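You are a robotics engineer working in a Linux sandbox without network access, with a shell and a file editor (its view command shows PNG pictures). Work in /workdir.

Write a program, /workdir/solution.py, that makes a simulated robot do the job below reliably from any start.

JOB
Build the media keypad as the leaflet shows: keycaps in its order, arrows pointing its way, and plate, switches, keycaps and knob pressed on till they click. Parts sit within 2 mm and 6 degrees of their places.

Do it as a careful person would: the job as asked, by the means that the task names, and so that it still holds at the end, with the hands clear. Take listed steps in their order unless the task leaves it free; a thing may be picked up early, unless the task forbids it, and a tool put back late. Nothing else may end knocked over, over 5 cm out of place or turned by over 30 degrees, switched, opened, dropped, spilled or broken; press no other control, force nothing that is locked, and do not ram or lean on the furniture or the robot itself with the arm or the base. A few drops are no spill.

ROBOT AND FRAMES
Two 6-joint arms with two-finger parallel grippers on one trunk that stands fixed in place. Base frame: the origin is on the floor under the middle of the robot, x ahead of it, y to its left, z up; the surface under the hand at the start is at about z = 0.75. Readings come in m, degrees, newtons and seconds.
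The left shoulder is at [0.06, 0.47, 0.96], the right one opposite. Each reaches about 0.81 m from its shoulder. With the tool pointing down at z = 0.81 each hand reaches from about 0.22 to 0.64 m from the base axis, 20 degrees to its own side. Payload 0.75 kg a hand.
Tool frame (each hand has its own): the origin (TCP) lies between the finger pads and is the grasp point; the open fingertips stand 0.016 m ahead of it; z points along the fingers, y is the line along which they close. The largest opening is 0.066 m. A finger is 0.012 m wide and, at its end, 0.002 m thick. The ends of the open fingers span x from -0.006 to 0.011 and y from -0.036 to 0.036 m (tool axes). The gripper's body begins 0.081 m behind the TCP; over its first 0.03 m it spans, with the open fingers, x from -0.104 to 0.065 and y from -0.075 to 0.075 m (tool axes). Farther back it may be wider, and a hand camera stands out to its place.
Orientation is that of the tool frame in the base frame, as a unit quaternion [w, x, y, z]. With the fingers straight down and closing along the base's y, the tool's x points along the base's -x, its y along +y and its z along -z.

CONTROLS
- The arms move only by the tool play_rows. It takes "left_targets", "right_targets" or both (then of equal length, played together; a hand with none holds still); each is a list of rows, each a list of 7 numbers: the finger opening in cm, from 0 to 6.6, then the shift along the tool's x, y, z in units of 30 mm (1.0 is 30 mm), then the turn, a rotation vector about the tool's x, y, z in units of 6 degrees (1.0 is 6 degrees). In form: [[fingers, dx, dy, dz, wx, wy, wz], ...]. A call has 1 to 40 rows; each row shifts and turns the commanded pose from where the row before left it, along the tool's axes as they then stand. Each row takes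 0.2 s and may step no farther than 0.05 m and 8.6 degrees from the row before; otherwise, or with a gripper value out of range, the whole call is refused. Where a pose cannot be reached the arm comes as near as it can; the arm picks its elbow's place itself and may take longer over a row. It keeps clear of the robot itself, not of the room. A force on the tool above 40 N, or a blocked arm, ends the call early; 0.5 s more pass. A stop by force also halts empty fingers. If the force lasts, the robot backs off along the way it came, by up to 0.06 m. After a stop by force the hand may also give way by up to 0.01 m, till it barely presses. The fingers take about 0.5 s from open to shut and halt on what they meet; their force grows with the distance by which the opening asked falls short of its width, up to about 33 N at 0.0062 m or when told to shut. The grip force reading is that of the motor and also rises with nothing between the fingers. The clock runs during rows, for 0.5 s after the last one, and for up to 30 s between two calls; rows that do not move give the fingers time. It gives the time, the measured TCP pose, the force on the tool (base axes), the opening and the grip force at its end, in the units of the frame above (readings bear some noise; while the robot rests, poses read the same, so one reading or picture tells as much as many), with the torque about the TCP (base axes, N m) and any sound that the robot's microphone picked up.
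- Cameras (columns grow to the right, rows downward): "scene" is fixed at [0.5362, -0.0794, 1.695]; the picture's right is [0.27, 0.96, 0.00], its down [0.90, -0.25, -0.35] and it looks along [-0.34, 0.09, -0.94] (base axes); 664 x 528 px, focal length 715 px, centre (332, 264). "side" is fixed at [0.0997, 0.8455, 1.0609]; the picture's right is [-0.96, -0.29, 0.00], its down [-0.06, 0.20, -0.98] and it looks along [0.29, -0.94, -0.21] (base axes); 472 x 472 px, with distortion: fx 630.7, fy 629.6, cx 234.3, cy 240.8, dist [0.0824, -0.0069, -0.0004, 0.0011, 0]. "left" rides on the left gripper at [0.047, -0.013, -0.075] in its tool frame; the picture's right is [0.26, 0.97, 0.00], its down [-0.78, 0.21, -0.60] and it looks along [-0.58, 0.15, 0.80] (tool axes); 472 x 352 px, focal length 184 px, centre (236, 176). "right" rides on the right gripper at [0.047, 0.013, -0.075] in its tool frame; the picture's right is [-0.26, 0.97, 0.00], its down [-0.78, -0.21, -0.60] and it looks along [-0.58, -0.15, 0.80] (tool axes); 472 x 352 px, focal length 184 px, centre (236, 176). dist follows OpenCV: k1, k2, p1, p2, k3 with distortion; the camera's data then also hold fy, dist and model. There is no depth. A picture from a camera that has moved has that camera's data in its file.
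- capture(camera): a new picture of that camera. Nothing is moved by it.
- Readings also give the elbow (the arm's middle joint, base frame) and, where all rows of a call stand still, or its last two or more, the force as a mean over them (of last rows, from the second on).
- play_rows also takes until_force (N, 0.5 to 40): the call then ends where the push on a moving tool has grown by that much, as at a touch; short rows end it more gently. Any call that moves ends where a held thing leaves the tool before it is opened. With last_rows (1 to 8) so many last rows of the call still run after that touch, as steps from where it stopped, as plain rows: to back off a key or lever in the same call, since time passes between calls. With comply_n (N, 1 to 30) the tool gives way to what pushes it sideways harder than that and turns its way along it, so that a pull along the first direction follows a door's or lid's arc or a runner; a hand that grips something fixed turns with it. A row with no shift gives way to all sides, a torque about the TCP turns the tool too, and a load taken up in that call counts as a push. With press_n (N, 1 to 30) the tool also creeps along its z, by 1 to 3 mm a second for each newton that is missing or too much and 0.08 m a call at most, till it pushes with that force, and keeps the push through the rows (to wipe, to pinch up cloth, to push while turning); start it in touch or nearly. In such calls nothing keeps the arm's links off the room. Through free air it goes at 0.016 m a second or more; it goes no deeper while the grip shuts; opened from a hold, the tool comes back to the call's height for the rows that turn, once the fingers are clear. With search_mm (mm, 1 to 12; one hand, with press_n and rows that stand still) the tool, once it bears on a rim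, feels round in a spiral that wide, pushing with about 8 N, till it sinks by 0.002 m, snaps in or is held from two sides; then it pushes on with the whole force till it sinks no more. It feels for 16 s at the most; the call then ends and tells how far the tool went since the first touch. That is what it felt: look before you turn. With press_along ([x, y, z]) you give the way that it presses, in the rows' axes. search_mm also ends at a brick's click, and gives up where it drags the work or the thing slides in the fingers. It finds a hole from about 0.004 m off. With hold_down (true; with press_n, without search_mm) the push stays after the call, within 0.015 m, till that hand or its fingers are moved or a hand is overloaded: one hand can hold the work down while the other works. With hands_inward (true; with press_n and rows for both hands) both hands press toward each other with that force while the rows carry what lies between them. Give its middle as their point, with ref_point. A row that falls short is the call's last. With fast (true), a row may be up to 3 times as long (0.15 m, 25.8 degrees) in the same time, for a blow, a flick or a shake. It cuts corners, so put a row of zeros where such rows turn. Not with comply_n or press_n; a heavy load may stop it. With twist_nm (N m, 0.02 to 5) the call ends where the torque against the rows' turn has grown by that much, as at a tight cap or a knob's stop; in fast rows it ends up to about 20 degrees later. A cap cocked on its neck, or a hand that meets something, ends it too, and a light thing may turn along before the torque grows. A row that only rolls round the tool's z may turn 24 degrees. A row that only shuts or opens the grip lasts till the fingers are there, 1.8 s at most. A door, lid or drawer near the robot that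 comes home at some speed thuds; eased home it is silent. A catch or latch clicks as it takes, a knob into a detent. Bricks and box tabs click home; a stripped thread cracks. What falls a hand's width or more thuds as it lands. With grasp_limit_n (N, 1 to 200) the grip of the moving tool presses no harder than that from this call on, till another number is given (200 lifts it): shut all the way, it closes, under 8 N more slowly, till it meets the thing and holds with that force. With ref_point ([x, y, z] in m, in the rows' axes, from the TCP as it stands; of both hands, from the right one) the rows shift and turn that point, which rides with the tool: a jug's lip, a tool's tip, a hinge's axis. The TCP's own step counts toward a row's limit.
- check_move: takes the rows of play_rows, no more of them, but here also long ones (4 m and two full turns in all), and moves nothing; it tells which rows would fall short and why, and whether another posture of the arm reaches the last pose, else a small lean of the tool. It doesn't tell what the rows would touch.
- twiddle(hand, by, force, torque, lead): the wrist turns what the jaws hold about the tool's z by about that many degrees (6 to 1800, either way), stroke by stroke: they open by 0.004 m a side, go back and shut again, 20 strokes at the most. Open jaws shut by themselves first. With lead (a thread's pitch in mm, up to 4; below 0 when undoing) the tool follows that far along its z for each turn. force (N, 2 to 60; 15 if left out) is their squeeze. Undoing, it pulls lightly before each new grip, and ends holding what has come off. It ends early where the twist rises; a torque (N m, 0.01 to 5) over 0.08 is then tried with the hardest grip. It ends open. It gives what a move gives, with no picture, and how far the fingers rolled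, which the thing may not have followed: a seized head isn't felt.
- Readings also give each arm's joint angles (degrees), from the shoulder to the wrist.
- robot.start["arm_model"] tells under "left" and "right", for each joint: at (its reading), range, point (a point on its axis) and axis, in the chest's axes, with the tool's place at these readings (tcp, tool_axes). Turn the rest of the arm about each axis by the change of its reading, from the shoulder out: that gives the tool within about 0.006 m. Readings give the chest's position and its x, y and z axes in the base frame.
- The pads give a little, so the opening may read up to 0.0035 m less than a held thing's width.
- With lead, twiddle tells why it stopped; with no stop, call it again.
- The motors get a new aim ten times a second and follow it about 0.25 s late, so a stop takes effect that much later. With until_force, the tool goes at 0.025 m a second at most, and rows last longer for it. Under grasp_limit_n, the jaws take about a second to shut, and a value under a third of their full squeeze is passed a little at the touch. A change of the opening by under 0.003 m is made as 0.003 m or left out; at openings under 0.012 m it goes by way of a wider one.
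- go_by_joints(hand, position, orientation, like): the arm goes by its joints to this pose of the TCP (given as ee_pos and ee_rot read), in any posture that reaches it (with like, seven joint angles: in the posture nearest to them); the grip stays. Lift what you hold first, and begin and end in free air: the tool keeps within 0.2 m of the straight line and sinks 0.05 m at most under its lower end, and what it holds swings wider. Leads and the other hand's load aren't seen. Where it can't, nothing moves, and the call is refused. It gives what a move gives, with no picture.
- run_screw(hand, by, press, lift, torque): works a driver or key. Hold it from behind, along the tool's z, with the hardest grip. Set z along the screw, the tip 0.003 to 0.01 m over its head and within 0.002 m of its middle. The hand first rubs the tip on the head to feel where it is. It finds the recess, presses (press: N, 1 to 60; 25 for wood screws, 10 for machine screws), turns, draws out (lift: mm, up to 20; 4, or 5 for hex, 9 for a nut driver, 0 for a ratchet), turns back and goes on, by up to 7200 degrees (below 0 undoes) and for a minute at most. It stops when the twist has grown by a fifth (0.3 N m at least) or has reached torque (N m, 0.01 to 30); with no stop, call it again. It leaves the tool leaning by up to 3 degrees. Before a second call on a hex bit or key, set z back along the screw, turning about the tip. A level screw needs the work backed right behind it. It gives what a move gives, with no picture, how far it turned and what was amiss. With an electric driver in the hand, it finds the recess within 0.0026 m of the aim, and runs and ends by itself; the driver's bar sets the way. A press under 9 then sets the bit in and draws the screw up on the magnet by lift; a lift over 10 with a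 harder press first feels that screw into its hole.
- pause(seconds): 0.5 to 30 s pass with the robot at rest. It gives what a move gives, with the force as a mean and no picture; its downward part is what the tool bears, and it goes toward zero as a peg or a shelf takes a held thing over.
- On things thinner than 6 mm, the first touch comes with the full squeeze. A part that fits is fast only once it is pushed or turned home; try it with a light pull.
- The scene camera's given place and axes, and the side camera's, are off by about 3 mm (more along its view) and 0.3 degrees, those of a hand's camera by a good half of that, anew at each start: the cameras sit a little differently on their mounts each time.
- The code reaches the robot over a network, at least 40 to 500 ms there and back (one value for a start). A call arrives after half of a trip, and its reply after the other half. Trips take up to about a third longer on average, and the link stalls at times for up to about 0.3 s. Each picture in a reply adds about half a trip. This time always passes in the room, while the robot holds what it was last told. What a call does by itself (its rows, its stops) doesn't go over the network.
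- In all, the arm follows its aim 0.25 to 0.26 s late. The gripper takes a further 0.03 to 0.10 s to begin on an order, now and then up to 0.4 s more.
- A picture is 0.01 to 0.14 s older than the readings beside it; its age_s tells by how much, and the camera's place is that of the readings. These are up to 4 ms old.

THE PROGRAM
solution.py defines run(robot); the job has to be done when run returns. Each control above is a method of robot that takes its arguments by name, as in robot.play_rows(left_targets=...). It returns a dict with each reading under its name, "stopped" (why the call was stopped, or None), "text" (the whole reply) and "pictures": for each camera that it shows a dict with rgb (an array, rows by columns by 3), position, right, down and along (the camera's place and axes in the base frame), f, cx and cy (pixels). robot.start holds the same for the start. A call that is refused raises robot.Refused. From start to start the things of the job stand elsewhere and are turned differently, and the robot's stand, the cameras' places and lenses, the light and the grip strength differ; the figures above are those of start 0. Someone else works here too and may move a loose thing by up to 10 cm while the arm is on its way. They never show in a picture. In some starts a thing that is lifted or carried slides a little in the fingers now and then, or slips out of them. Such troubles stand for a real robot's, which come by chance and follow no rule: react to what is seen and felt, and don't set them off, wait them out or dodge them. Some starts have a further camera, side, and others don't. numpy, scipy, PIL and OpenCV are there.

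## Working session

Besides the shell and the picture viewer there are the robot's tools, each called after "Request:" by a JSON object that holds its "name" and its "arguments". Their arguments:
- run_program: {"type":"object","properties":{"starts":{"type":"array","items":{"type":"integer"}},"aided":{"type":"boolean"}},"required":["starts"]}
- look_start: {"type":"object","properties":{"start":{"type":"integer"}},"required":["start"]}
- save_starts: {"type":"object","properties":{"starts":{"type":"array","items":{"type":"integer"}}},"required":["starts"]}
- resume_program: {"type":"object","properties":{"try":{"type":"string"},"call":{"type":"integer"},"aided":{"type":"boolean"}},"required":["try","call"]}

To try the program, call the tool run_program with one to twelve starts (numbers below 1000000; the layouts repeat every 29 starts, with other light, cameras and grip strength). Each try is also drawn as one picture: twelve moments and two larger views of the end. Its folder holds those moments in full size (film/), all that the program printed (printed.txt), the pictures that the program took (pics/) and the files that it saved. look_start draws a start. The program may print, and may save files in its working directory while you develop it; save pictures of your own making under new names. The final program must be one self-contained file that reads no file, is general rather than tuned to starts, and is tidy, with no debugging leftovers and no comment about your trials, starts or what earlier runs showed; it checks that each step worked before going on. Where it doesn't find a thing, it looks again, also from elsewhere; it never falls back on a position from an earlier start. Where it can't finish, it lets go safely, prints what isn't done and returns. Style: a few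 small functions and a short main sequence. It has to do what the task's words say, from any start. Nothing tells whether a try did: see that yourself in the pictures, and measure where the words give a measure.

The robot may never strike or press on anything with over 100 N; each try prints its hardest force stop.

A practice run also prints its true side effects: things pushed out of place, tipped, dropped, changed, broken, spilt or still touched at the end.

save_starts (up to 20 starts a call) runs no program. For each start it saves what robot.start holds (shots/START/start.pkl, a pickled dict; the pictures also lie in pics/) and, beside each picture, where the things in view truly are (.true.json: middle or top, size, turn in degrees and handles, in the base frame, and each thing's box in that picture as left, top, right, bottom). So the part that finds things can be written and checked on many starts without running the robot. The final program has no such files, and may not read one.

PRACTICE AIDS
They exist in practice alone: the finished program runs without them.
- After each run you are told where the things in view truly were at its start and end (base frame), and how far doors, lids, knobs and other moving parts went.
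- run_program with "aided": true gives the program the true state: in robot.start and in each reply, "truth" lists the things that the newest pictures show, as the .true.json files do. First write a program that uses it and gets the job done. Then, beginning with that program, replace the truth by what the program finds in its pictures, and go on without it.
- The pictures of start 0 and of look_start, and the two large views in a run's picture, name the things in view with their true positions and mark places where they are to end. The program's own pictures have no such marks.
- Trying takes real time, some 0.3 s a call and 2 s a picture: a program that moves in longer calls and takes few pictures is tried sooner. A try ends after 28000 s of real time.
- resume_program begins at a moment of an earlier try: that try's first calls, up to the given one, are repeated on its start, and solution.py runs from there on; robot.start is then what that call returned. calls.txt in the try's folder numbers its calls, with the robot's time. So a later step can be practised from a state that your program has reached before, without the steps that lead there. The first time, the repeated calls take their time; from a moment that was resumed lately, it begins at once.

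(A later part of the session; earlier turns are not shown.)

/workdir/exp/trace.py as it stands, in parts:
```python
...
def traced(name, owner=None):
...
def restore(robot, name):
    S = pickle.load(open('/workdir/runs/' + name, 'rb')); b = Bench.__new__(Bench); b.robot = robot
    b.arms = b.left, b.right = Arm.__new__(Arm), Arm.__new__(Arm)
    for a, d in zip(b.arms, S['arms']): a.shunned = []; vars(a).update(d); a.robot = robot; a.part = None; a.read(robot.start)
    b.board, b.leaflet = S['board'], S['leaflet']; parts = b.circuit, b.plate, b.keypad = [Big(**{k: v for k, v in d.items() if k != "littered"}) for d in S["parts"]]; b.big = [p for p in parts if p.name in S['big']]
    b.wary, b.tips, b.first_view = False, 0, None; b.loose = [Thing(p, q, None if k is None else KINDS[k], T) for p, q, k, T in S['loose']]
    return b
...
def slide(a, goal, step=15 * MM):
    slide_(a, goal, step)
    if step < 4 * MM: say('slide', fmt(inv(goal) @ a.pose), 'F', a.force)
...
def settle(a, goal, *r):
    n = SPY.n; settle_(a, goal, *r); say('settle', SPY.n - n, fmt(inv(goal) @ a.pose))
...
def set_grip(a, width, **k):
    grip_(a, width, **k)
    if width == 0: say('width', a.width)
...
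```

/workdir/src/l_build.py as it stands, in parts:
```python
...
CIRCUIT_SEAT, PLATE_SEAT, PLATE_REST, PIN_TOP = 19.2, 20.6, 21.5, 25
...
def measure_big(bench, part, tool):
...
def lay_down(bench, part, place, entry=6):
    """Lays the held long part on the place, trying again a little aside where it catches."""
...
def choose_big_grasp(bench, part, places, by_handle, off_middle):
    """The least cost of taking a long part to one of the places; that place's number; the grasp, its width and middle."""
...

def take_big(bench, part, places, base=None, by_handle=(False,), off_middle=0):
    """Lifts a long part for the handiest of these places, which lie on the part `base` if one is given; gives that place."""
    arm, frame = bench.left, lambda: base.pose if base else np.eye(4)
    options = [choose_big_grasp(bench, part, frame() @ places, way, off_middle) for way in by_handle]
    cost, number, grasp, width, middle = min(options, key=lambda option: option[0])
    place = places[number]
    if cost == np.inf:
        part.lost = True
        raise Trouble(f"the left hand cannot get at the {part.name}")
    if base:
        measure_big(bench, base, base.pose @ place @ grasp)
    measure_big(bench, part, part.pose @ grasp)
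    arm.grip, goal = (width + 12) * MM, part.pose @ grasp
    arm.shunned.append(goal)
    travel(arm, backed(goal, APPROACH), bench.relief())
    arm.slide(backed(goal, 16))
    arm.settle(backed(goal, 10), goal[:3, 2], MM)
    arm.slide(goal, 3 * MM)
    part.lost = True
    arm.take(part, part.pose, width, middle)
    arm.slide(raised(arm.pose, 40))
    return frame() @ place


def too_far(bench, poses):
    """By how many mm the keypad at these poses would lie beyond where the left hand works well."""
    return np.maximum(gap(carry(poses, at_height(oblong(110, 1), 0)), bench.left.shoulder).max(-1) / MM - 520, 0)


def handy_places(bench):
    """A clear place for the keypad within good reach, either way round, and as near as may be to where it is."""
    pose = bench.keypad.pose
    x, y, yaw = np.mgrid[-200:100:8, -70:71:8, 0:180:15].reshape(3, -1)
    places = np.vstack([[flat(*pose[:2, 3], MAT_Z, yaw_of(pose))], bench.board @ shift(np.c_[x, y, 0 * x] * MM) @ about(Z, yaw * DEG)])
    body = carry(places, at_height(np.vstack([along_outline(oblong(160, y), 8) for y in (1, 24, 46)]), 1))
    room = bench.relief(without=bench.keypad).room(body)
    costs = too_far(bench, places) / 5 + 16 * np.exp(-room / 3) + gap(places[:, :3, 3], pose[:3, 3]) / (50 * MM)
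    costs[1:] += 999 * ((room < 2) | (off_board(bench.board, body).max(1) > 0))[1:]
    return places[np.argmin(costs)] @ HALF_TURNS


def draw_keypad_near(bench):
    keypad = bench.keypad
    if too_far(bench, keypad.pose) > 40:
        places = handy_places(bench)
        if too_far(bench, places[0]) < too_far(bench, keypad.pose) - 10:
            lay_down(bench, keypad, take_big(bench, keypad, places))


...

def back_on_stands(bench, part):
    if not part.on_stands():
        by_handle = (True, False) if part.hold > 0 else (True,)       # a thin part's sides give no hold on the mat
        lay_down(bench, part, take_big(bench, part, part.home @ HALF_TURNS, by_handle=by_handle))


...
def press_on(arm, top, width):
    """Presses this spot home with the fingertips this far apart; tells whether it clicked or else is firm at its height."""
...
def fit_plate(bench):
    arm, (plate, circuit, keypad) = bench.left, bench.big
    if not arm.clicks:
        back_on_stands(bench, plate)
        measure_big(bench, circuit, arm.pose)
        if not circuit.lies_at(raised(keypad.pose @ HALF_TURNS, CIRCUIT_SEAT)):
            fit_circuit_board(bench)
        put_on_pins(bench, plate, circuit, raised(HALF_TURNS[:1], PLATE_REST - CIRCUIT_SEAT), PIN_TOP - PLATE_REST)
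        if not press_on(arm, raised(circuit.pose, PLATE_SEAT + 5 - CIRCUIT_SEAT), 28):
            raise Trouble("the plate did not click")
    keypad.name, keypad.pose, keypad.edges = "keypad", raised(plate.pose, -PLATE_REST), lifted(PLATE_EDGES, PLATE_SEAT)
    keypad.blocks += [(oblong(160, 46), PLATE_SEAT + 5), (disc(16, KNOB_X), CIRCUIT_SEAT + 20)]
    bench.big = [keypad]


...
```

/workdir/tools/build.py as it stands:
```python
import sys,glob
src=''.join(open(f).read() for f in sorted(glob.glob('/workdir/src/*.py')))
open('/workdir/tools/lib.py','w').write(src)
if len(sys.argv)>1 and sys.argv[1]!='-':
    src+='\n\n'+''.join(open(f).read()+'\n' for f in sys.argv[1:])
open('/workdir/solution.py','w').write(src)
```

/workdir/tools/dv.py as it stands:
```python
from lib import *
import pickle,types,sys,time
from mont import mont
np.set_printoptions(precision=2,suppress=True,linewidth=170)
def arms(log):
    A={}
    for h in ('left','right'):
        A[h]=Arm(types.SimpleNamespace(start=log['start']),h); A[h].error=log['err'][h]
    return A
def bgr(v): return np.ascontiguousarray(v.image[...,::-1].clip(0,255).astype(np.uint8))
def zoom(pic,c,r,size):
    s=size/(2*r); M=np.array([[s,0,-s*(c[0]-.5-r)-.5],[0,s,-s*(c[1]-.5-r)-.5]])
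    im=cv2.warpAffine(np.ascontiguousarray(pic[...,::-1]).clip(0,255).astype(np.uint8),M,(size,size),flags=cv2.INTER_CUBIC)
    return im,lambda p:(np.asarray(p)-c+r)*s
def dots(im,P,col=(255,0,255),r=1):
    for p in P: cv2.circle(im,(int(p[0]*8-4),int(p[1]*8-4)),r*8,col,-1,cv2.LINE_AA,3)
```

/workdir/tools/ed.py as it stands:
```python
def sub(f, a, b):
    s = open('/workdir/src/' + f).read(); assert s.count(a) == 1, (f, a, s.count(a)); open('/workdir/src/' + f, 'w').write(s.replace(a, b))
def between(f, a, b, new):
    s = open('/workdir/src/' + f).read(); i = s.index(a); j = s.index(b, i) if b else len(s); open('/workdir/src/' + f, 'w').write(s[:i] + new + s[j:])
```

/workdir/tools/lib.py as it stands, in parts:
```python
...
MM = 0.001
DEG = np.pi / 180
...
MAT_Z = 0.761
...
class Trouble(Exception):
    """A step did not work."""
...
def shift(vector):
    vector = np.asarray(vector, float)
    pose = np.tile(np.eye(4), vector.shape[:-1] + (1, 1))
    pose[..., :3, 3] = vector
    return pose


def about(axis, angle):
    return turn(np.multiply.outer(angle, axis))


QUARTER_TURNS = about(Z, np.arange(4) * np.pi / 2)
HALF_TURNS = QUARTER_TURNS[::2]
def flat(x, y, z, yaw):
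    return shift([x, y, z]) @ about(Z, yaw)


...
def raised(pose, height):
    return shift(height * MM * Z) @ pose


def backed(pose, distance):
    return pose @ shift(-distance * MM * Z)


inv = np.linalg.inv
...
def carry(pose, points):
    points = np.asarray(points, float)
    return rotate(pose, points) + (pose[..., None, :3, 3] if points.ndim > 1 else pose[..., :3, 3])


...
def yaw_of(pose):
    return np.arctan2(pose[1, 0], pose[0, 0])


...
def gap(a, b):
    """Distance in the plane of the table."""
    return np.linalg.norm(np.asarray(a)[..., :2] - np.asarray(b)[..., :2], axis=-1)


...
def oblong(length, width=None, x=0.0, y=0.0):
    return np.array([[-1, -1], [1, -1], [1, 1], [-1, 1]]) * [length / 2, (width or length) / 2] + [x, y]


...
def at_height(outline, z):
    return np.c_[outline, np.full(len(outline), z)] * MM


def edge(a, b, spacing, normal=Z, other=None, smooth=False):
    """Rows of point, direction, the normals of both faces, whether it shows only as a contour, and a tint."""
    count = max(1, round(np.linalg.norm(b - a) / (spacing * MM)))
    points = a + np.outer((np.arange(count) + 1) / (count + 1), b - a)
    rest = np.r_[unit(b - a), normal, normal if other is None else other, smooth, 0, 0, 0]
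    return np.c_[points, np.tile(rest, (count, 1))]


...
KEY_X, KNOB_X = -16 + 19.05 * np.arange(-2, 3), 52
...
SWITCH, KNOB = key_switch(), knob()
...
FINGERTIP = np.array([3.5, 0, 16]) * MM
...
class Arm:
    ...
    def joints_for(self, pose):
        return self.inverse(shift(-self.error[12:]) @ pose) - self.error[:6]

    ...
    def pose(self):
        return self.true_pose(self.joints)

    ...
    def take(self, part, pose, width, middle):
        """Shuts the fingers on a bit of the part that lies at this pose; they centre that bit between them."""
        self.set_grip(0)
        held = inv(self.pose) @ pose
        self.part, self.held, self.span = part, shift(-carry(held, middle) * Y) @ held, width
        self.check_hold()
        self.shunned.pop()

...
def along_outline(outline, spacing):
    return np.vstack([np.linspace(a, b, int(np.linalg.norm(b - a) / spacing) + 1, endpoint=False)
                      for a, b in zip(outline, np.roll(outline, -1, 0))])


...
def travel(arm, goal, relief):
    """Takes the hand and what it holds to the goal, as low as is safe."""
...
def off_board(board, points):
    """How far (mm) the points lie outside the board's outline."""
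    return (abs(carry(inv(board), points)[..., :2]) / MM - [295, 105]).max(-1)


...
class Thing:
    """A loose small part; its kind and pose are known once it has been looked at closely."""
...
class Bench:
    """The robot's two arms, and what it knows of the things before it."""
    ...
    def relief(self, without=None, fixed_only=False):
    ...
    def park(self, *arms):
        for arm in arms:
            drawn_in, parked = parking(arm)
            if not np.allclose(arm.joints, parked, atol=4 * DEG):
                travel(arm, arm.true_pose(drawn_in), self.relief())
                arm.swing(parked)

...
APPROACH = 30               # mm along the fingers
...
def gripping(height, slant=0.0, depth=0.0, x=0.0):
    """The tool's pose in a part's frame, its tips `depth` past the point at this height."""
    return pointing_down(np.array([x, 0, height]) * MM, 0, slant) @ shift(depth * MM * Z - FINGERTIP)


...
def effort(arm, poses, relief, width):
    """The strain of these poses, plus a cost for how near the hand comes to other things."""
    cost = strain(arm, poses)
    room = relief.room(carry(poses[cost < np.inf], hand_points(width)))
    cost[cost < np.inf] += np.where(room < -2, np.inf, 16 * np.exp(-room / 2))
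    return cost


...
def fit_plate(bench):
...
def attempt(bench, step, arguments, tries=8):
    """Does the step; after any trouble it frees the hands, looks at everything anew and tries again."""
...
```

```bash
cd /workdir/runs; for x in "068_start358 #170" "068_start362 #122" "073_start97 #230"; do set -- $x; echo "=== $1"; awk -v k="> fit_small $2 " 'index($0,k){p=1} p&&/> insert/{q=1} q{print; if(/< press_on/)exit}' $1/out.txt | cut -c1-140 | tail -42; done
```

```text
=== 068_start358
  > insert #187 t311 
   measure_held pic22 q0.53 [0.6 -0.0 0.7 0.2 -0.5 0.5]
   look_at_seat pic22 q0.71 [-0.3 1.0 -0.5 -0.1 0.1 -0.5]
   seen [ 1.44 -0.06 13.94] hold 5.5
   > lower #191 t318 left 5
    settle 2 [0.5 0.0 -0.7 0.1 0.1 -0.4]
    slide [-0.3 -0.2 -0.7 0.2 -0.0 -0.4] F [ 1.8 -1.   3.3]
    slide [-0.3 0.1 -1.2 0.1 -0.1 -0.0] F [ 1.  -0.5  9.1]
   < lower 0.212
   > has_entered #195 t327  0.000
    measure_held pic23 q0.53 [-0.2 -0.1 -0.7 -0.2 -0.5 0.1]
    look_at_seat pic23 q0.72 [0.2 -0.1 -0.5 -0.1 -0.0 -0.0]
    seen [ 0.34  0.21 -0.03] hold 6.2
   < has_entered True
   push 14 [0.1 0.1 -0.0 -0.0 -0.0 -0.0] F [ 1.4 -1.3  9.7]
   push 20 [0.1 0.2 0.1 -0.1 -0.2 0.0] F [ 4.2 -3.6 14.7]
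   push 26 [0.0 0.2 0.1 -0.0 -0.2 -0.0] F [ 0.8 -0.6 22.1]
   push 32 [0.0 0.3 0.1 -0.0 -0.2 -0.0] F [ 2.9 -1.8 27.1]
   push 0 [0.3 -0.0 0.0 -0.0 -0.0 0.2] F [ 0.3 -0.5 -0.5]
   > has_entered #201 t336  0.300
    measure_held pic24 q0.55 [-0.2 0.1 -0.5 -0.2 0.3 -0.2]
    look_at_seat pic24 q0.72 [-0.1 -0.1 -0.6 -0.1 0.1 0.0]
    seen [ 0.46  0.17 -0.49] hold 6.7
   < has_entered True
   > press_on #204 t339 left 5.600
    settle 2 [-0.5 0.3 -0.2 -0.2 -0.2 0.1]
    slide [-0.4 0.5 -0.5 -0.1 -0.2 0.0] F [ 0.7 -0.6  7.3]
    push 14 [-0.1 0.1 0.0 -0.0 -0.0 -0.0] F [ 1.7 -0.4 13.4]
    push 20 [-0.1 0.2 -0.0 0.1 -0.1 -0.0] F [ 0.4  1.2 14.9]
    push 26 [-0.1 0.3 -0.0 -0.0 -0.1 -0.0] F [ 0.4 -0.7 23.7]
    push 32 [-0.2 0.4 -0.0 -0.0 -0.1 -0.0] F [ 2.6 -1.9 29.6]
    push 38 [-0.1 0.5 -0.0 -0.0 -0.2 -0.1] F [ 1.3  0.9 32.5]
    !! 215 [] stopped in row 3 (left hand): the force on the tool passed its limit at 43 N (the readings are from after the stop); the comma
    push 0 [0.5 0.2 -0.2 -0.1 0.0 0.0] F [-1.4  0.9 -5.7]
   < press_on True
=== 068_start362
  > insert #201 t310 
   measure_held pic24 q0.63 [0.1 -1.0 0.8 -2.7 -0.0 0.3]
   look_at_seat pic24 q0.70 [0.5 -0.2 0.5 -0.1 -0.1 -0.1]
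   seen [-0.35  0.56 12.38] hold 6.0
   > lower #205 t316 left 5
    settle 2 [-0.1 0.3 -1.5 0.0 -0.1 0.1]
    slide [-0.2 0.6 0.1 -0.0 -0.1 -0.2] F [1.8 1.3 4.5]
    slide [0.4 0.4 -1.3 -0.2 0.1 0.1] F [-0.7  1.2 10.5]
   < lower 0.336
   > has_entered #209 t323  0.000
    measure_held pic25 q0.53 [0.1 0.1 0.2 -0.1 -0.0 0.1]
    look_at_seat pic25 q0.73 [-0.2 0.1 -0.0 -0.2 0.1 -0.1]
    seen [-0.2   0.11  0.45] hold 5.8
   < has_entered True
   push 14 [0.2 0.2 1.0 -0.0 0.0 0.2] F [-0.8 -0.2  9.3]
   push 20 [0.2 0.2 0.9 -0.1 0.1 -0.1] F [ 0.3  0.2 12. ]
   push 26 [0.3 0.1 0.9 -0.1 0.1 -0.0] F [ 4.9 -5.  15.2]
   push 32 [0.4 0.2 0.9 -0.1 0.1 -0.0] F [ 0.7  0.4 24.7]
   push 0 [0.1 0.1 1.0 0.1 -0.1 0.1] F [-0.2  0.3 -1.1]
   > has_entered #215 t331  0.300
    measure_held pic26 q0.50 [0.1 -0.1 0.2 -0.1 0.1 -0.4]
    look_at_seat pic26 q0.73 [-0.3 0.4 -0.9 -0.2 0.1 0.0]
    seen [-0.28 -0.08  0.64] hold 5.6
   < has_entered True
   > press_on #218 t334 left 5.600
    settle 1 [-0.6 0.3 -0.1 0.1 0.0 -0.0]
    slide [0.6 -0.2 -0.4 -0.1 -0.1 -0.1] F [ 1.1 -0.4  4.5]
    push 14 [0.1 -0.0 0.1 -0.2 0.0 -0.0] F [ 2.7 -0.6 12.9]
    push 20 [0.1 0.1 0.1 -0.1 -0.2 -0.0] F [ 0.6 -1.7 17.8]
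    push 26 [0.2 0.1 0.1 -0.1 -0.2 -0.0] F [ 1.2 -2.4 22.2]
    push 32 [0.3 0.0 0.2 -0.2 -0.2 -0.0] F [ 4.2 -4.  25.7]
    push 38 [0.3 0.1 0.2 -0.1 -0.2 0.3] F [ 1.5 -3.  31.7]
    push 44 [0.5 0.1 0.2 -0.2 -0.3 -0.2] F [ 4.4 -1.9 36.3]
    !! 229 [] stopped in row 3 (left hand): the force on the tool passed its limit at 45 N (the readings are from after the stop); the comma
    push 0 [0.2 0.3 -0.4 -0.1 -0.2 -0.2] F [-0.4  0.5 -5.4]
   < press_on True
=== 073_start97
    slide [-1.1 -0.3 -1.4 0.3 -0.2 -0.1] F [-4.7  5.7  4.5]
    slide [-1.2 -0.3 -5.4 0.3 -0.4 -0.4] F [-2.7  3.3 15.1]
   < lower 4.441
   > has_entered #257 t392  0.000
    measure_held pic36 q0.42 [0.8 0.1 0.6 -0.1 -2.0 -0.3]
    look_at_seat pic36 q0.55 [0.1 -0.1 -0.1 -0.1 -0.1 0.0]
    seen [ 0.54 -0.44  5.12] hold 6.8
   < has_entered False
   measure_held pic37 q0.37 [-0.4 -0.1 -0.2 0.1 1.0 0.0]
   look_at_seat pic37 q0.57 [-0.0 0.4 -0.5 -0.1 -0.0 0.1]
   seen [-1.7   1.17 11.9 ] hold 7.0
   > lower #260 t394 left 5
    settle 1 [0.5 -0.4 -0.7 0.2 -0.1 -0.4]
    slide [0.5 -0.4 -0.4 0.1 0.1 -0.0] F [-3.7  1.   3.4]
    slide [-0.1 -0.8 -2.2 0.3 -0.0 -0.0] F [-1.4 -1.2 10.9]
   < lower 1.187
   > has_entered #263 t399  0.250
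    measure_held pic38 q0.39 [0.2 0.0 -0.2 -0.1 -1.0 0.1]
    look_at_seat pic38 q0.53 [0.3 -0.9 1.0 -0.2 -0.1 -0.0]
    seen [-0.45 -0.14  0.06] hold 7.2
   < has_entered True
   push 14 [0.3 0.2 0.6 -0.2 -0.1 0.1] F [ 1.2 -1.3  8.9]
   push 20 [0.1 0.3 0.6 -0.1 0.0 0.3] F [-1.6  0.8 14.2]
   push 26 [0.2 0.4 0.6 -0.1 0.0 0.2] F [ 2.4 -1.7 19.6]
   push 32 [0.1 0.4 0.6 -0.1 0.0 0.3] F [ 4.1 -3.6 26.7]
   push 0 [0.3 0.1 0.6 -0.1 0.0 0.0] F [-4.1  2.3 -3. ]
   > has_entered #269 t407  0.550
    measure_held pic39 q0.40 [0.1 -0.1 -0.1 -0.1 -1.3 -0.1]
    look_at_seat pic39 q0.54 [-0.0 -0.8 0.3 -0.2 -0.0 -0.0]
    seen [-0.57 -0.05  0.07] hold 7.2
   < has_entered True
   > press_on #272 t411 left 5.600
    settle 2 [-0.4 -0.5 -0.4 -0.0 -0.1 0.2]
    slide [-0.4 -0.4 -0.2 -0.0 -0.2 -0.2] F [ 1.7 -1.2  5.1]
    push 14 [0.0 0.1 0.0 -0.0 -0.0 -0.0] F [-1.5  1.1 12.1]
    push 20 [-0.1 0.1 0.0 -0.1 -0.1 -0.1] F [ 1.8 -2.8 16.2]
    push 26 [-0.2 0.2 -0.1 -0.1 -0.1 0.0] F [-1.1  0.9 22.2]
    push 32 [-0.3 0.2 -0.1 -0.1 -0.2 0.0] F [ 1.6 -0.9 29.6]
    push 38 [-0.2 0.3 -0.1 -0.1 -0.2 0.0] F [-1.4  1.1 32.3]
    !! 283 [] stopped in row 3 (left hand): the force on the tool passed its limit at 40 N (the readings are from after the stop); the comma
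    push 0 [0.7 -0.4 -1.6 0.0 0.1 0.2] F [-0.7 -0.6 -5.5]
   < press_on True
```

```bash
cd /workdir; ls runs/073_start97/ck*; grep -n "> fit_small" runs/073_start97/out.txt | head -5; cat > exp/e30.py <<'EOF'
def main(robot):
    b = restore(robot, '073_start97/ck285.pkl'); arm = b.left
    seat = b.keypad.pose @ shift(np.array([KEY_X[2], 0, SWITCH.seat]) * MM)
    poses = seat @ HALF_TURNS @ gripping(SWITCH.hold)
    goal = poses[np.argmin(abs(arm.joints_for(poses) - arm.joints).max(1))]
    show = lambda: print([(t['name'], t['centre'], t['tilt']) for t in robot.capture(camera='left')['truth'] if gap(np.array(t['centre']), seat[:3, 3]) < .05])
    arm.set_grip(28 * MM); arm.settle(raised(goal, 10), -Z); arm.slide(goal, 2 * MM); arm.set_grip(0); show()
    arm.slide(raised(goal, 15), 2 * MM); show()
EOF
python3 tools/build.py exp/trace.py exp/e30.py
```

```text
runs/073_start97/ck122.pkl
runs/073_start97/ck200.pkl
runs/073_start97/ck230.pkl
runs/073_start97/ck285.pkl
runs/073_start97/ck346.pkl
runs/073_start97/ck464.pkl
runs/073_start97/ck498.pkl
runs/073_start97/ck50.pkl
runs/073_start97/ck527.pkl
runs/073_start97/ck592.pkl
runs/073_start97/ck682.pkl
runs/073_start97/ck723.pkl
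runs/073_start97/ck80.pkl
68: > fit_small #122 t178  switch -54.100
142: > fit_small #200 t301  switch -35.050
171: > fit_small #230 t348  switch -16.000
231: > fit_small #285 t430  switch 3.050
276: > fit_small #346 t524  switch 22.100
```

Request:
{"name": "resume_program", "arguments": {"try": "073_start97", "call": 285, "aided": true}}

```text
start 97: the program ran to its end; ended at 448 s after 11 calls; force stops 1, the hardest at 40 N; side effects: kp switch3 is still touched; kp plate does not stay where it was left; kp board does not stay where it was left; kp switch1 does not stay where it was left; kp case does not stay where it was left; kp switch4 does not stay where it was left; picture: runs/076_start97/film.png
truly, at the start (base frame, m): keypad case middle [0.32, 0.224, 0.774], turned -4.0 degrees; keypad circuit board middle [0.385, 0.405, 0.779], turned -90.0 degrees; switch plate middle [0.295, 0.405, 0.771], turned -90.0 degrees; key switch middle [0.205, 0.303, 0.757], turned 154.0 degrees; key switch middle [0.42, 0.113, 0.768], turned 42.0 degrees; key switch middle [0.371, -0.063, 0.768], turned -171.0 degrees; key switch middle [0.32, 0.022, 0.768], turned 154.0 degrees; key switch middle [0.412, 0.012, 0.768], turned 44.0 degrees; keycap middle [0.344, 0.107, 0.765], turned -144.0 degrees; keycap middle [0.299, 0.168, 0.765], turned 63.0 degrees; keycap middle [0.336, -0.065, 0.765], turned 21.0 degrees; keycap middle [0.209, -0.053, 0.754], turned 170.0 degrees; keycap middle [0.432, 0.075, 0.765], turned 110.0 degrees; knurled knob middle [0.353, 0.152, 0.769], turned -95.0 degrees; project board middle [0.34, 0.21, 0.759], turned -90.0 degrees; leaflet middle [0.568, 0.21, 0.883], turned -90.0 degrees
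truly, at the end (base frame, m): keypad case middle [0.317, 0.226, 0.783], turned -4.0 degrees; keypad circuit board middle [0.319, 0.226, 0.799], turned -4.0 degrees; switch plate middle [0.318, 0.226, 0.794], turned -4.0 degrees; key switch middle [0.205, 0.303, 0.757], turned 154.0 degrees; key switch middle [0.284, 0.229, 0.804], turned -94.0 degrees; key switch middle [0.371, -0.063, 0.768], turned -171.0 degrees; key switch middle [0.303, 0.227, 0.801], turned 86.0 degrees; key switch middle [0.266, 0.23, 0.806], turned -4.0 degrees; keycap middle [0.344, 0.107, 0.765], turned -144.0 degrees; keycap middle [0.299, 0.168, 0.765], turned 63.0 degrees; keycap middle [0.336, -0.065, 0.765], turned 21.0 degrees; keycap middle [0.209, -0.053, 0.754], turned 170.0 degrees; keycap middle [0.432, 0.075, 0.765], turned 110.0 degrees; knurled knob middle [0.353, 0.152, 0.769], turned -95.0 degrees; project board middle [0.34, 0.21, 0.759], turned -90.0 degrees; leaflet middle [0.568, 0.21, 0.883], turned -90.0 degrees
[('keypad case', [0.32, 0.224, 0.774], 0), ('keypad circuit board', [0.32, 0.224, 0.79], 0), ('switch plate', [0.32, 0.224, 0.784], 0), ('key switch', [0.285, 0.227, 0.789], 0), ('key switch', [0.304, 0.225, 0.789], 0), ('key switch', [0.266, 0.228, 0.789], 0), ('project board', [0.34, 0.21, 0.759], 0)]
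[('keypad case', [0.317, 0.226, 0.783], 8), ('keypad circuit board', [0.319, 0.226, 0.799], 8), ('switch plate', [0.318, 0.226, 0.794], 8), ('key switch', [0.284, 0.229, 0.804], 8), ('key switch', [0.303, 0.227, 0.801], 7), ('key switch', [0.266, 0.23, 0.806], 8), ('project board', [0.34, 0.21, 0.759], 0)]
end #11
```

```bash
cd /workdir/tools; python3 - <<'EOF'
from ed import *
between('l_build.py','def take_big(','def too_far(','''def lift_big(bench, part, grasp, width, middle):
    arm = bench.left
    measure_big(bench, part, part.pose @ grasp)
    arm.grip, goal = (width + 12) * MM, part.pose @ grasp
    arm.shunned.append(goal)
    travel(arm, backed(goal, APPROACH), bench.relief())
    arm.slide(backed(goal, 16))
    arm.settle(backed(goal, 10), goal[:3, 2], MM)
    arm.slide(goal, 3 * MM)
    part.lost = True
    arm.take(part, part.pose, width, middle)
    arm.slide(raised(arm.pose, 40))


def take_big(bench, part, places, base=None, by_handle=(False,), off_middle=0):
    """Lifts a long part for the handiest of these places, which lie on the part `base` if one is given; gives that place."""
    frame = lambda: base.pose if base else np.eye(4)
    options = [choose_big_grasp(bench, part, frame() @ places, way, off_middle) for way in by_handle]
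    cost, number, grasp, width, middle = min(options, key=lambda option: option[0])
    if cost == np.inf:
        part.lost = True
        raise Trouble(f"the left hand cannot get at the {part.name}")
    if base:
        measure_big(bench, base, base.pose @ places[number] @ grasp)
    lift_big(bench, part, grasp, width, middle)
    return frame() @ places[number]


''')
between('l_build.py','def handy_places(','def draw_keypad_near(','''def mat_places(bench, part):
    """Places for a long part on the mat, the one under it first, and what each costs for being cramped."""
    x, y, yaw = np.mgrid[-200:100:8, -70:71:8, 0:180:15].reshape(3, -1)
    places = bench.board @ shift(np.c_[x, y, 0 * x] * MM) @ about(Z, yaw * DEG)
    places = np.vstack([[flat(*part.pose[:2, 3], MAT_Z, yaw_of(part.pose))], places])
    body = carry(places, at_height(np.vstack([along_outline(oblong(160, y), 8) for y in (1, 24, 46)]), 1))
    room = bench.relief(without=part).room(body)
    costs = 16 * np.exp(-room / 3)
    costs[1:] += 999 * ((room < 2) | (off_board(bench.board, body).max(1) > 0))[1:]
    return places, costs


def handy_places(bench):
    """A clear place for the keypad within good reach, either way round, and as near as may be to where it is."""
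    places, costs = mat_places(bench, bench.keypad)
    costs += too_far(bench, places) / 5 + gap(places[:, :3, 3], places[0, :3, 3]) / (50 * MM)
    return places[np.argmin(costs)] @ HALF_TURNS


''')
sub('l_build.py','''def back_on_stands(''','''def turn_plate_over(bench):
    """Lays the plate on a clear place, takes it aslant by two of its holes and tips it over its long edge."""
    arm, plate, middle = bench.left, bench.plate, np.array([KEY_X[3], 0, 3]) * MM
    grasp = shift(middle) @ QUARTER_TURNS[1] @ gripping(7.1, SLANT * DEG, 7.5)
    tipped = shift(np.array([0, 20, 25]) * MM) @ about(X, 102 * DEG)
    places, costs = mat_places(bench, plate)
    places, costs = places[costs < 99] @ HALF_TURNS[:, None], costs[costs < 99]
    costs = costs + effort(arm, np.array([places, places @ tipped]) @ grasp, bench.relief(without=plate), 36 * MM).sum(0)
    if (costs < np.inf).any():
        place = places.reshape(-1, 4, 4)[np.argmin(costs)]
        lay_down(bench, plate, take_big(bench, plate, place[None]))
        lift_big(bench, plate, grasp, 24, middle)
        lay_down(bench, plate, place @ tipped)
        plate.pose, plate.lost = place, True


def back_on_stands(''')
sub('l_build.py','''        if not press_on(arm, raised(circuit.pose, PLATE_SEAT + 5 - CIRCUIT_SEAT), 28):
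            raise Trouble("the plate did not click")
''','''        if not press_on(arm, raised(circuit.pose, PLATE_SEAT + 5 - CIRCUIT_SEAT), 28):
            raise Trouble("the plate did not go down")
        if bench.wary and not arm.clicks:       # it may have fallen on its face, which looks no different
            turn_plate_over(bench)
            raise Trouble("the plate did not click")
''')
EOF
cd ..; python3 tools/build.py -; cd tools; ls ../runs/074_start419/ck* ../runs/074_start417/ck*; cat > t_turn.py <<'EOF'
from dv import *
import glob
st=pickle.load(open('/workdir/shots/0/start.pkl','rb'))
def load(f):
    S=pickle.load(open(f,'rb')); b=Bench(types.SimpleNamespace(start=st)); b.board=S['board']; b.leaflet=S['leaflet']
    for a,d in zip(b.arms,S['arms']): vars(a).update(d)
    for p,q in zip((b.circuit,b.plate,b.keypad),S['parts']): p.pose,p.home=q['pose'],q['home']
    b.loose=[Thing(p,q,None,None) for p,q,k,T in S['loose']]; b.plate.pose=raised(b.keypad.pose,21.5); return b
tipped = shift(np.array([0, 20, 25]) * MM) @ about(X, 102 * DEG)
for q in (1,3):
  for s in (-43,43):
    g=QUARTER_TURNS[q]@gripping(10,s*DEG,7.5); print(q,s,'tool z',g[:3,2].round(2),'x',g[:3,0].round(2),'tipped z',(tipped@g)[:3,2].round(2),'x',(tipped@g)[:3,0].round(2),'tip',carry(g,FINGERTIP)/MM)
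EOF
python3 t_turn.py
```

```text
../runs/074_start417/ck116.pkl
../runs/074_start417/ck159.pkl
../runs/074_start417/ck163.pkl
../runs/074_start417/ck50.pkl
../runs/074_start417/ck76.pkl
../runs/074_start419/ck116.pkl
../runs/074_start419/ck50.pkl
../runs/074_start419/ck76.pkl
1 -43 tool z [ 0.    0.68 -0.73] x [-0.   -0.73 -0.68] tipped z [0.   0.57 0.82] x [-0.    0.82 -0.57] tip [0.   5.11 4.51]
1 43 tool z [-0.   -0.68 -0.73] x [-0.   -0.73  0.68] tipped z [-0.    0.86 -0.52] x [-0.   -0.52 -0.86] tip [-0.   -5.11  4.51]
3 -43 tool z [-0.   -0.68 -0.73] x [ 0.    0.73 -0.68] tipped z [-0.    0.86 -0.52] x [0.   0.52 0.86] tip [-0.   -5.11  4.51]
3 43 tool z [ 0.    0.68 -0.73] x [0.   0.73 0.68] tipped z [0.   0.57 0.82] x [ 0.   -0.82  0.57] tip [0.   5.11 4.51]
```

```bash
cd /workdir/tools; python3 - <<'EOF'
from ed import *
sub('l_build.py','SLANT * DEG, 7.5','43 * DEG, 7.5')
EOF
cd ..; python3 tools/build.py -; cd tools; cat >> t_turn.py <<'EOF'
seen=set()
for d in sorted(glob.glob('/workdir/runs/07[2-4]*')+glob.glob('/workdir/runs/068*'))[::-1]:
    n=int(d.split('start')[1])%29; F=sorted(glob.glob(d+'/ck*.pkl'),key=lambda f:(len(f),f))
    if n in seen or len(F)<2: continue
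    seen.add(n); b=load(F[1]); t0=time.process_time(); arm,plate=b.left,b.plate
    grasp = shift(np.array([KEY_X[3], 0, 3]) * MM) @ QUARTER_TURNS[1] @ gripping(7.1, 43 * DEG, 7.5)
    places, costs = mat_places(b, plate)
    places, costs = places[costs < 99] @ HALF_TURNS[:, None], costs[costs < 99]
    E=effort(arm, np.array([places, places @ tipped]) @ grasp, b.relief(without=plate), 36 * MM); c=costs+E.sum(0); k=np.argmin(c); p=inv(b.board)@places.reshape(-1,4,4)[k]
    print(n,len(costs),(c<np.inf).sum(),'cost %.1f'%c.min(),E.reshape(2,-1)[:,k],(p[:2,3]/MM).round(),round(yaw_of(p)/DEG),'%.1fs'%(time.process_time()-t0))
EOF
python3 t_turn.py | tail -30
```

```text
1 -43 tool z [ 0.    0.68 -0.73] x [-0.   -0.73 -0.68] tipped z [0.   0.57 0.82] x [-0.    0.82 -0.57] tip [0.   5.11 4.51]
1 43 tool z [-0.   -0.68 -0.73] x [-0.   -0.73  0.68] tipped z [-0.    0.86 -0.52] x [-0.   -0.52 -0.86] tip [-0.   -5.11  4.51]
3 -43 tool z [-0.   -0.68 -0.73] x [ 0.    0.73 -0.68] tipped z [-0.    0.86 -0.52] x [0.   0.52 0.86] tip [-0.   -5.11  4.51]
3 43 tool z [ 0.    0.68 -0.73] x [0.   0.73 0.68] tipped z [0.   0.57 0.82] x [ 0.   -0.82  0.57] tip [0.   5.11 4.51]
15 84 16 cost 16.0 [3.52 4.29] [-104.   18.] -90 0.4s
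14 795 34 cost 7.6 [2.3  5.02] [-184.   18.] -90 0.4s
13 148 6 cost 14.9 [2.32 4.37] [-160.  -14.] -150 0.3s
12 86 19 cost 14.4 [3.83 4.7 ] [-96. -22.] -90 0.4s
11 143 6 cost 9.8 [2.23 7.23] [-184.  -14.] -90 0.3s
10 116 28 cost 13.3 [5.77 4.51] [-80.  10.] -105 0.4s
9 62 0 cost inf [inf inf] [-200.  -22.] 90 0.4s
8 55 0 cost inf [ inf 5.13] [-200.  -22.] 90 0.4s
7 50 2 cost 64.8 [10.91 48.01] [-184.   18.] -75 0.4s
6 81 12 cost 14.5 [5.78 8.4 ] [-184.  -14.] -90 0.4s
5 133 0 cost inf [inf inf] [-200.  -22.] 90 0.4s
18 249 23 cost 9.3 [2.51 5.71] [-96.  10.] -90 0.5s
21 122 0 cost inf [inf inf] [-200.  -22.] 90 0.4s
20 110 15 cost 13.0 [5.92 4.03] [-96.  18.] -90 0.4s
19 105 14 cost 7.3 [2.23 4.81] [-184.  -14.] -90 0.3s
16 191 19 cost 7.4 [2.5  4.66] [-184.   18.] -90 0.4s
17 53 7 cost 13.2 [2.56 4.76] [-168.   -6.] -165 0.3s
4 178 16 cost 12.4 [2.27 4.22] [-136.    2.] -150 0.3s
```

```bash
cd /workdir; cat > exp/e31.py <<'EOF'
traced('turn_plate_over'); traced('lift_big')
def main(robot):
    b = Bench(robot)
    for step in (Bench.get_ready, fit_circuit_board): attempt(b, step, [])
    done = []
    def step(b):
        if not done:
            done.append(1); turn_plate_over(b); raise Trouble('turned on purpose')
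        fit_plate(b)
    attempt(b, step, [])
    print('PLATE OK', b.left.clicks); b.park(*b.arms)
EOF
python3 tools/build.py exp/trace.py exp/e31.py
```

```text
(no output)
```

Request:
{"name": "run_program", "arguments": {"starts": [419,417,420,412,416,424], "aided": true}}

```text
start 419: the program ran to its end; ended at 334 s after 216 calls; force stops 0; side effects: none; picture: runs/077_start419/film.png
truly, at the start (base frame, m): keypad case middle [0.391, 0.101, 0.774], turned -7.0 degrees; keypad circuit board middle [0.435, 0.255, 0.779], turned -90.0 degrees; switch plate middle [0.345, 0.255, 0.771], turned -90.0 degrees; key switch middle [0.411, -0.063, 0.768], turned -60.0 degrees; key switch middle [0.313, -0.076, 0.769], turned -88.0 degrees; key switch middle [0.44, -0.194, 0.768], turned 46.0 degrees; key switch middle [0.362, -0.022, 0.768], turned -172.0 degrees; key switch middle [0.304, -0.152, 0.768], turned 115.0 degrees; keycap middle [0.414, -0.24, 0.762], turned -156.0 degrees; keycap middle [0.295, -0.02, 0.765], turned 36.0 degrees; keycap middle [0.387, -0.172, 0.765], turned 69.0 degrees; keycap middle [0.3, -0.109, 0.765], turned 105.0 degrees; keycap middle [0.292, -0.205, 0.765], turned -72.0 degrees; knurled knob middle [0.347, -0.213, 0.769], turned 106.0 degrees; project board middle [0.39, 0.06, 0.759], turned -90.0 degrees; leaflet middle [0.618, 0.06, 0.883], turned -90.0 degrees
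truly, at the end (base frame, m): keypad case middle [0.391, 0.101, 0.774], turned -7.0 degrees; keypad circuit board middle [0.391, 0.101, 0.79], turned 174.0 degrees; switch plate middle [0.391, 0.101, 0.784], turned 174.0 degrees; key switch middle [0.411, -0.063, 0.768], turned -60.0 degrees; key switch middle [0.313, -0.076, 0.769], turned -88.0 degrees; key switch middle [0.44, -0.194, 0.768], turned 46.0 degrees; key switch middle [0.362, -0.022, 0.768], turned -172.0 degrees; key switch middle [0.304, -0.152, 0.768], turned 115.0 degrees; keycap middle [0.415, -0.241, 0.762], turned -156.0 degrees; keycap middle [0.295, -0.02, 0.765], turned 36.0 degrees; keycap middle [0.387, -0.172, 0.765], turned 69.0 degrees; keycap middle [0.3, -0.109, 0.765], turned 105.0 degrees; keycap middle [0.292, -0.205, 0.765], turned -72.0 degrees; knurled knob middle [0.347, -0.213, 0.769], turned 106.0 degrees; ruler middle [0.308, 0.564, 0.751], turned -93.0 degrees; steel parts dish middle [0.43, 0.46, 0.771], turned 0.0 degrees
PLATE OK 1
end #216

start 417: the program ran to its end; ended at 369 s after 203 calls; force stops 0; side effects: none; picture: runs/077_start417/film.png
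truly, at the start (base frame, m): keypad case middle [0.395, 0.11, 0.774], turned -90.0 degrees; keypad circuit board middle [0.385, 0.305, 0.779], turned -90.0 degrees; switch plate middle [0.295, 0.305, 0.771], turned -90.0 degrees; key switch middle [0.381, 0.001, 0.768], turned 171.0 degrees; key switch middle [0.345, -0.117, 0.768], turned -145.0 degrees; key switch middle [0.376, -0.158, 0.768], turned 86.0 degrees; key switch middle [0.237, -0.083, 0.768], turned 12.0 degrees; key switch middle [0.28, -0.198, 0.758], turned 12.0 degrees; keycap middle [0.307, 0.051, 0.765], turned -9.0 degrees; keycap middle [0.443, 0.02, 0.765], turned 129.0 degrees; keycap middle [0.461, 0.087, 0.754], turned -179.0 degrees; keycap middle [0.243, 0.072, 0.765], turned -136.0 degrees; keycap middle [0.328, -0.174, 0.765], turned 126.0 degrees; knurled knob middle [0.433, -0.101, 0.769], turned -124.0 degrees; project board middle [0.34, 0.11, 0.759], turned -90.0 degrees; leaflet middle [0.568, 0.11, 0.883], turned -90.0 degrees
truly, at the end (base frame, m): keypad case middle [0.395, 0.11, 0.774], turned -90.0 degrees; keypad circuit board middle [0.395, 0.11, 0.79], turned 90.0 degrees; switch plate middle [0.395, 0.11, 0.784], turned 90.0 degrees; key switch middle [0.381, 0.001, 0.768], turned 171.0 degrees; key switch middle [0.345, -0.117, 0.768], turned -145.0 degrees; key switch middle [0.376, -0.158, 0.768], turned 86.0 degrees; key switch middle [0.237, -0.083, 0.768], turned 12.0 degrees; key switch middle [0.28, -0.198, 0.758], turned 12.0 degrees; keycap middle [0.307, 0.051, 0.765], turned -9.0 degrees; keycap middle [0.443, 0.02, 0.765], turned 129.0 degrees; keycap middle [0.461, 0.087, 0.754], turned -179.0 degrees; keycap middle [0.243, 0.072, 0.765], turned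 -136.0 degrees; keycap middle [0.328, -0.174, 0.765], turned 126.0 degrees; knurled knob middle [0.433, -0.101, 0.769], turned -124.0 degrees; ruler middle [0.248, 0.588, 0.751], turned -91.0 degrees; steel parts dish middle [0.371, 0.501, 0.771], turned -1.0 degrees
PLATE OK 1
end #203

start 420: the program ran to its end; ended at 314 s after 199 calls; force stops 0; side effects: none; picture: runs/077_start420/film.png
truly, at the start (base frame, m): keypad case middle [0.267, 0.228, 0.774], turned 89.0 degrees; keypad circuit board middle [0.385, 0.405, 0.779], turned -90.0 degrees; switch plate middle [0.295, 0.405, 0.771], turned -90.0 degrees; key switch middle [0.315, -0.035, 0.768], turned 6.0 degrees; key switch middle [0.422, 0.007, 0.768], turned -104.0 degrees; key switch middle [0.459, 0.072, 0.757], turned -99.0 degrees; key switch middle [0.343, -0.083, 0.768], turned -35.0 degrees; key switch middle [0.22, 0.01, 0.758], turned 115.0 degrees; keycap middle [0.286, -0.114, 0.754], turned -90.0 degrees; keycap middle [0.313, 0.02, 0.765], turned 168.0 degrees; keycap middle [0.244, -0.046, 0.765], turned -13.0 degrees; keycap middle [0.438, -0.063, 0.765], turned 152.0 degrees; keycap middle [0.379, -0.077, 0.765], turned 63.0 degrees; knurled knob middle [0.365, -0.009, 0.769], turned 141.0 degrees; project board middle [0.34, 0.21, 0.759], turned -90.0 degrees; leaflet middle [0.568, 0.21, 0.883], turned -90.0 degrees
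truly, at the end (base frame, m): keypad case middle [0.267, 0.228, 0.774], turned 89.0 degrees; keypad circuit board middle [0.267, 0.228, 0.79], turned -91.0 degrees; switch plate middle [0.267, 0.228, 0.784], turned -91.0 degrees; key switch middle [0.315, -0.035, 0.768], turned 6.0 degrees; key switch middle [0.422, 0.007, 0.768], turned -104.0 degrees; key switch middle [0.459, 0.072, 0.757], turned -99.0 degrees; key switch middle [0.343, -0.083, 0.768], turned -35.0 degrees; key switch middle [0.22, 0.01, 0.758], turned 115.0 degrees; keycap middle [0.286, -0.114, 0.754], turned -90.0 degrees; keycap middle [0.313, 0.02, 0.765], turned 168.0 degrees; keycap middle [0.244, -0.046, 0.765], turned -13.0 degrees; keycap middle [0.438, -0.063, 0.765], turned 152.0 degrees; keycap middle [0.379, -0.077, 0.765], turned 63.0 degrees; knurled knob middle [0.365, -0.009, 0.769], turned 141.0 degrees; steel parts dish middle [0.38, 0.61, 0.771], turned 0.0 degrees; ruler middle [0.251, 0.696, 0.751], turned -90.0 degrees
PLATE OK 1
end #199

start 412: the program ran to its end; ended at 364 s after 251 calls; force stops 0; side effects: none; picture: runs/077_start412/film.png
truly, at the start (base frame, m): keypad case middle [0.361, 0.129, 0.774], turned 174.0 degrees; keypad circuit board middle [0.385, 0.255, 0.779], turned -90.0 degrees; switch plate middle [0.295, 0.255, 0.771], turned -90.0 degrees; key switch middle [0.238, -0.094, 0.768], turned -22.0 degrees; key switch middle [0.213, -0.158, 0.757], turned -7.0 degrees; key switch middle [0.239, 0.018, 0.768], turned -154.0 degrees; key switch middle [0.437, -0.187, 0.768], turned -46.0 degrees; key switch middle [0.262, -0.198, 0.768], turned -73.0 degrees; keycap middle [0.387, -0.221, 0.765], turned 140.0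 degrees; keycap middle [0.442, -0.065, 0.765], turned 162.0 degrees; keycap middle [0.311, -0.091, 0.765], turned 66.0 degrees; keycap middle [0.303, 0.027, 0.765], turned 156.0 degrees; keycap middle [0.344, 0.029, 0.765], turned -78.0 degrees; knurled knob middle [0.407, -0.044, 0.769], turned 93.0 degrees; project board middle [0.34, 0.06, 0.759], turned -90.0 degrees; leaflet middle [0.568, 0.06, 0.883], turned -90.0 degrees
truly, at the end (base frame, m): keypad case middle [0.36, 0.13, 0.774], turned 175.0 degrees; keypad circuit board middle [0.36, 0.129, 0.79], turned 174.0 degrees; switch plate middle [0.36, 0.13, 0.784], turned 175.0 degrees; key switch middle [0.238, -0.094, 0.768], turned -22.0 degrees; key switch middle [0.213, -0.158, 0.757], turned -7.0 degrees; key switch middle [0.239, 0.018, 0.768], turned -154.0 degrees; key switch middle [0.437, -0.187, 0.768], turned -46.0 degrees; key switch middle [0.262, -0.198, 0.768], turned -73.0 degrees; keycap middle [0.387, -0.221, 0.765], turned 140.0 degrees; keycap middle [0.442, -0.065, 0.765], turned 162.0 degrees; keycap middle [0.311, -0.091, 0.765], turned 66.0 degrees; keycap middle [0.303, 0.027, 0.765], turned 156.0 degrees; keycap middle [0.344, 0.029, 0.765], turned -78.0 degrees; knurled knob middle [0.407, -0.044, 0.769], turned 93.0 degrees; ruler middle [0.242, 0.589, 0.751], turned -91.0 degrees; steel parts dish middle [0.373, 0.449, 0.771], turned 1.0 degrees
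PLATE OK 1
end #251

start 416: the program ran to its end; ended at 207 s after 150 calls; force stops 0; side effects: none; picture: runs/077_start416/film.png
truly, at the start (base frame, m): keypad case middle [0.32, 0.224, 0.774], turned -5.0 degrees; keypad circuit board middle [0.385, 0.405, 0.779], turned -90.0 degrees; switch plate middle [0.295, 0.405, 0.771], turned -90.0 degrees; key switch middle [0.205, 0.303, 0.757], turned 154.0 degrees; key switch middle [0.42, 0.113, 0.768], turned 42.0 degrees; key switch middle [0.371, -0.063, 0.768], turned -171.0 degrees; key switch middle [0.32, 0.022, 0.768], turned 154.0 degrees; key switch middle [0.412, 0.012, 0.768], turned 44.0 degrees; keycap middle [0.344, 0.107, 0.765], turned -144.0 degrees; keycap middle [0.299, 0.168, 0.765], turned 63.0 degrees; keycap middle [0.336, -0.065, 0.765], turned 21.0 degrees; keycap middle [0.209, -0.053, 0.754], turned 170.0 degrees; keycap middle [0.432, 0.075, 0.765], turned 110.0 degrees; knurled knob middle [0.353, 0.152, 0.769], turned -95.0 degrees; project board middle [0.34, 0.21, 0.759], turned -90.0 degrees; precision screwdriver middle [0.573, -0.072, 0.756], turned -6.0 degrees
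truly, at the end (base frame, m): keypad case middle [0.32, 0.224, 0.774], turned -4.0 degrees; keypad circuit board middle [0.32, 0.224, 0.79], turned -5.0 degrees; switch plate middle [0.32, 0.224, 0.784], turned -4.0 degrees; key switch middle [0.205, 0.303, 0.757], turned 154.0 degrees; key switch middle [0.42, 0.113, 0.768], turned 42.0 degrees; key switch middle [0.371, -0.063, 0.768], turned -171.0 degrees; key switch middle [0.32, 0.022, 0.768], turned 154.0 degrees; key switch middle [0.412, 0.012, 0.768], turned 44.0 degrees; keycap middle [0.344, 0.107, 0.765], turned -144.0 degrees; keycap middle [0.299, 0.168, 0.765], turned 63.0 degrees; keycap middle [0.336, -0.065, 0.765], turned 21.0 degrees; keycap middle [0.209, -0.053, 0.754], turned 170.0 degrees; keycap middle [0.432, 0.075, 0.765], turned 110.0 degrees; knurled knob middle [0.353, 0.152, 0.769], turned -95.0 degrees; ruler middle [0.253, 0.691, 0.751], turned -90.0 degrees; steel parts dish middle [0.38, 0.61, 0.771], turned 0.0 degrees
#86 the left arm was stopped: stopped in row 3 (left hand): the held thing left the tool; the commanded pose is now the measured one
PLATE OK 1
end #150

start 424: the program ran to its end; ended at 432 s after 254 calls; force stops 0; side effects: none; picture: runs/077_start424/film.png
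truly, at the start (base frame, m): keypad case middle [0.279, 0.146, 0.774], turned 45.0 degrees; keypad circuit board middle [0.385, 0.355, 0.779], turned -90.0 degrees; switch plate middle [0.295, 0.355, 0.771], turned -90.0 degrees; key switch middle [0.292, -0.113, 0.768], turned -111.0 degrees; key switch middle [0.46, -0.004, 0.757], turned 104.0 degrees; key switch middle [0.385, 0.026, 0.768], turned -178.0 degrees; key switch middle [0.355, -0.059, 0.768], turned -132.0 degrees; key switch middle [0.456, -0.138, 0.757], turned 136.0 degrees; keycap middle [0.413, -0.071, 0.765], turned -136.0 degrees; keycap middle [0.437, 0.132, 0.765], turned -124.0 degrees; keycap middle [0.436, 0.08, 0.765], turned -7.0 degrees; keycap middle [0.396, -0.162, 0.754], turned -34.0 degrees; keycap middle [0.313, -0.055, 0.765], turned 1.0 degrees; knurled knob middle [0.25, -0.101, 0.769], turned -112.0 degrees; project board middle [0.34, 0.16, 0.759], turned -90.0 degrees; leaflet middle [0.568, 0.16, 0.883], turned -90.0 degrees
truly, at the end (base frame, m): keypad case middle [0.279, 0.146, 0.774], turned 45.0 degrees; keypad circuit board middle [0.279, 0.146, 0.79], turned -135.0 degrees; switch plate middle [0.279, 0.146, 0.784], turned -135.0 degrees; key switch middle [0.292, -0.113, 0.768], turned -111.0 degrees; key switch middle [0.46, -0.004, 0.757], turned 104.0 degrees; key switch middle [0.385, 0.026, 0.768], turned -178.0 degrees; key switch middle [0.355, -0.059, 0.768], turned -132.0 degrees; key switch middle [0.456, -0.138, 0.757], turned 136.0 degrees; keycap middle [0.413, -0.071, 0.765], turned -136.0 degrees; keycap middle [0.437, 0.132, 0.765], turned -124.0 degrees; keycap middle [0.436, 0.08, 0.765], turned -7.0 degrees; keycap middle [0.396,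 -0.162, 0.754], turned -34.0 degrees; keycap middle [0.313, -0.055, 0.765], turned 1.0 degrees; knurled knob middle [0.25, -0.101, 0.769], turned -112.0 degrees; steel parts dish middle [0.376, 0.556, 0.771], turned -3.0 degrees; ruler middle [0.241, 0.628, 0.751], turned -89.0 degrees
PLATE OK 1
end #254
```

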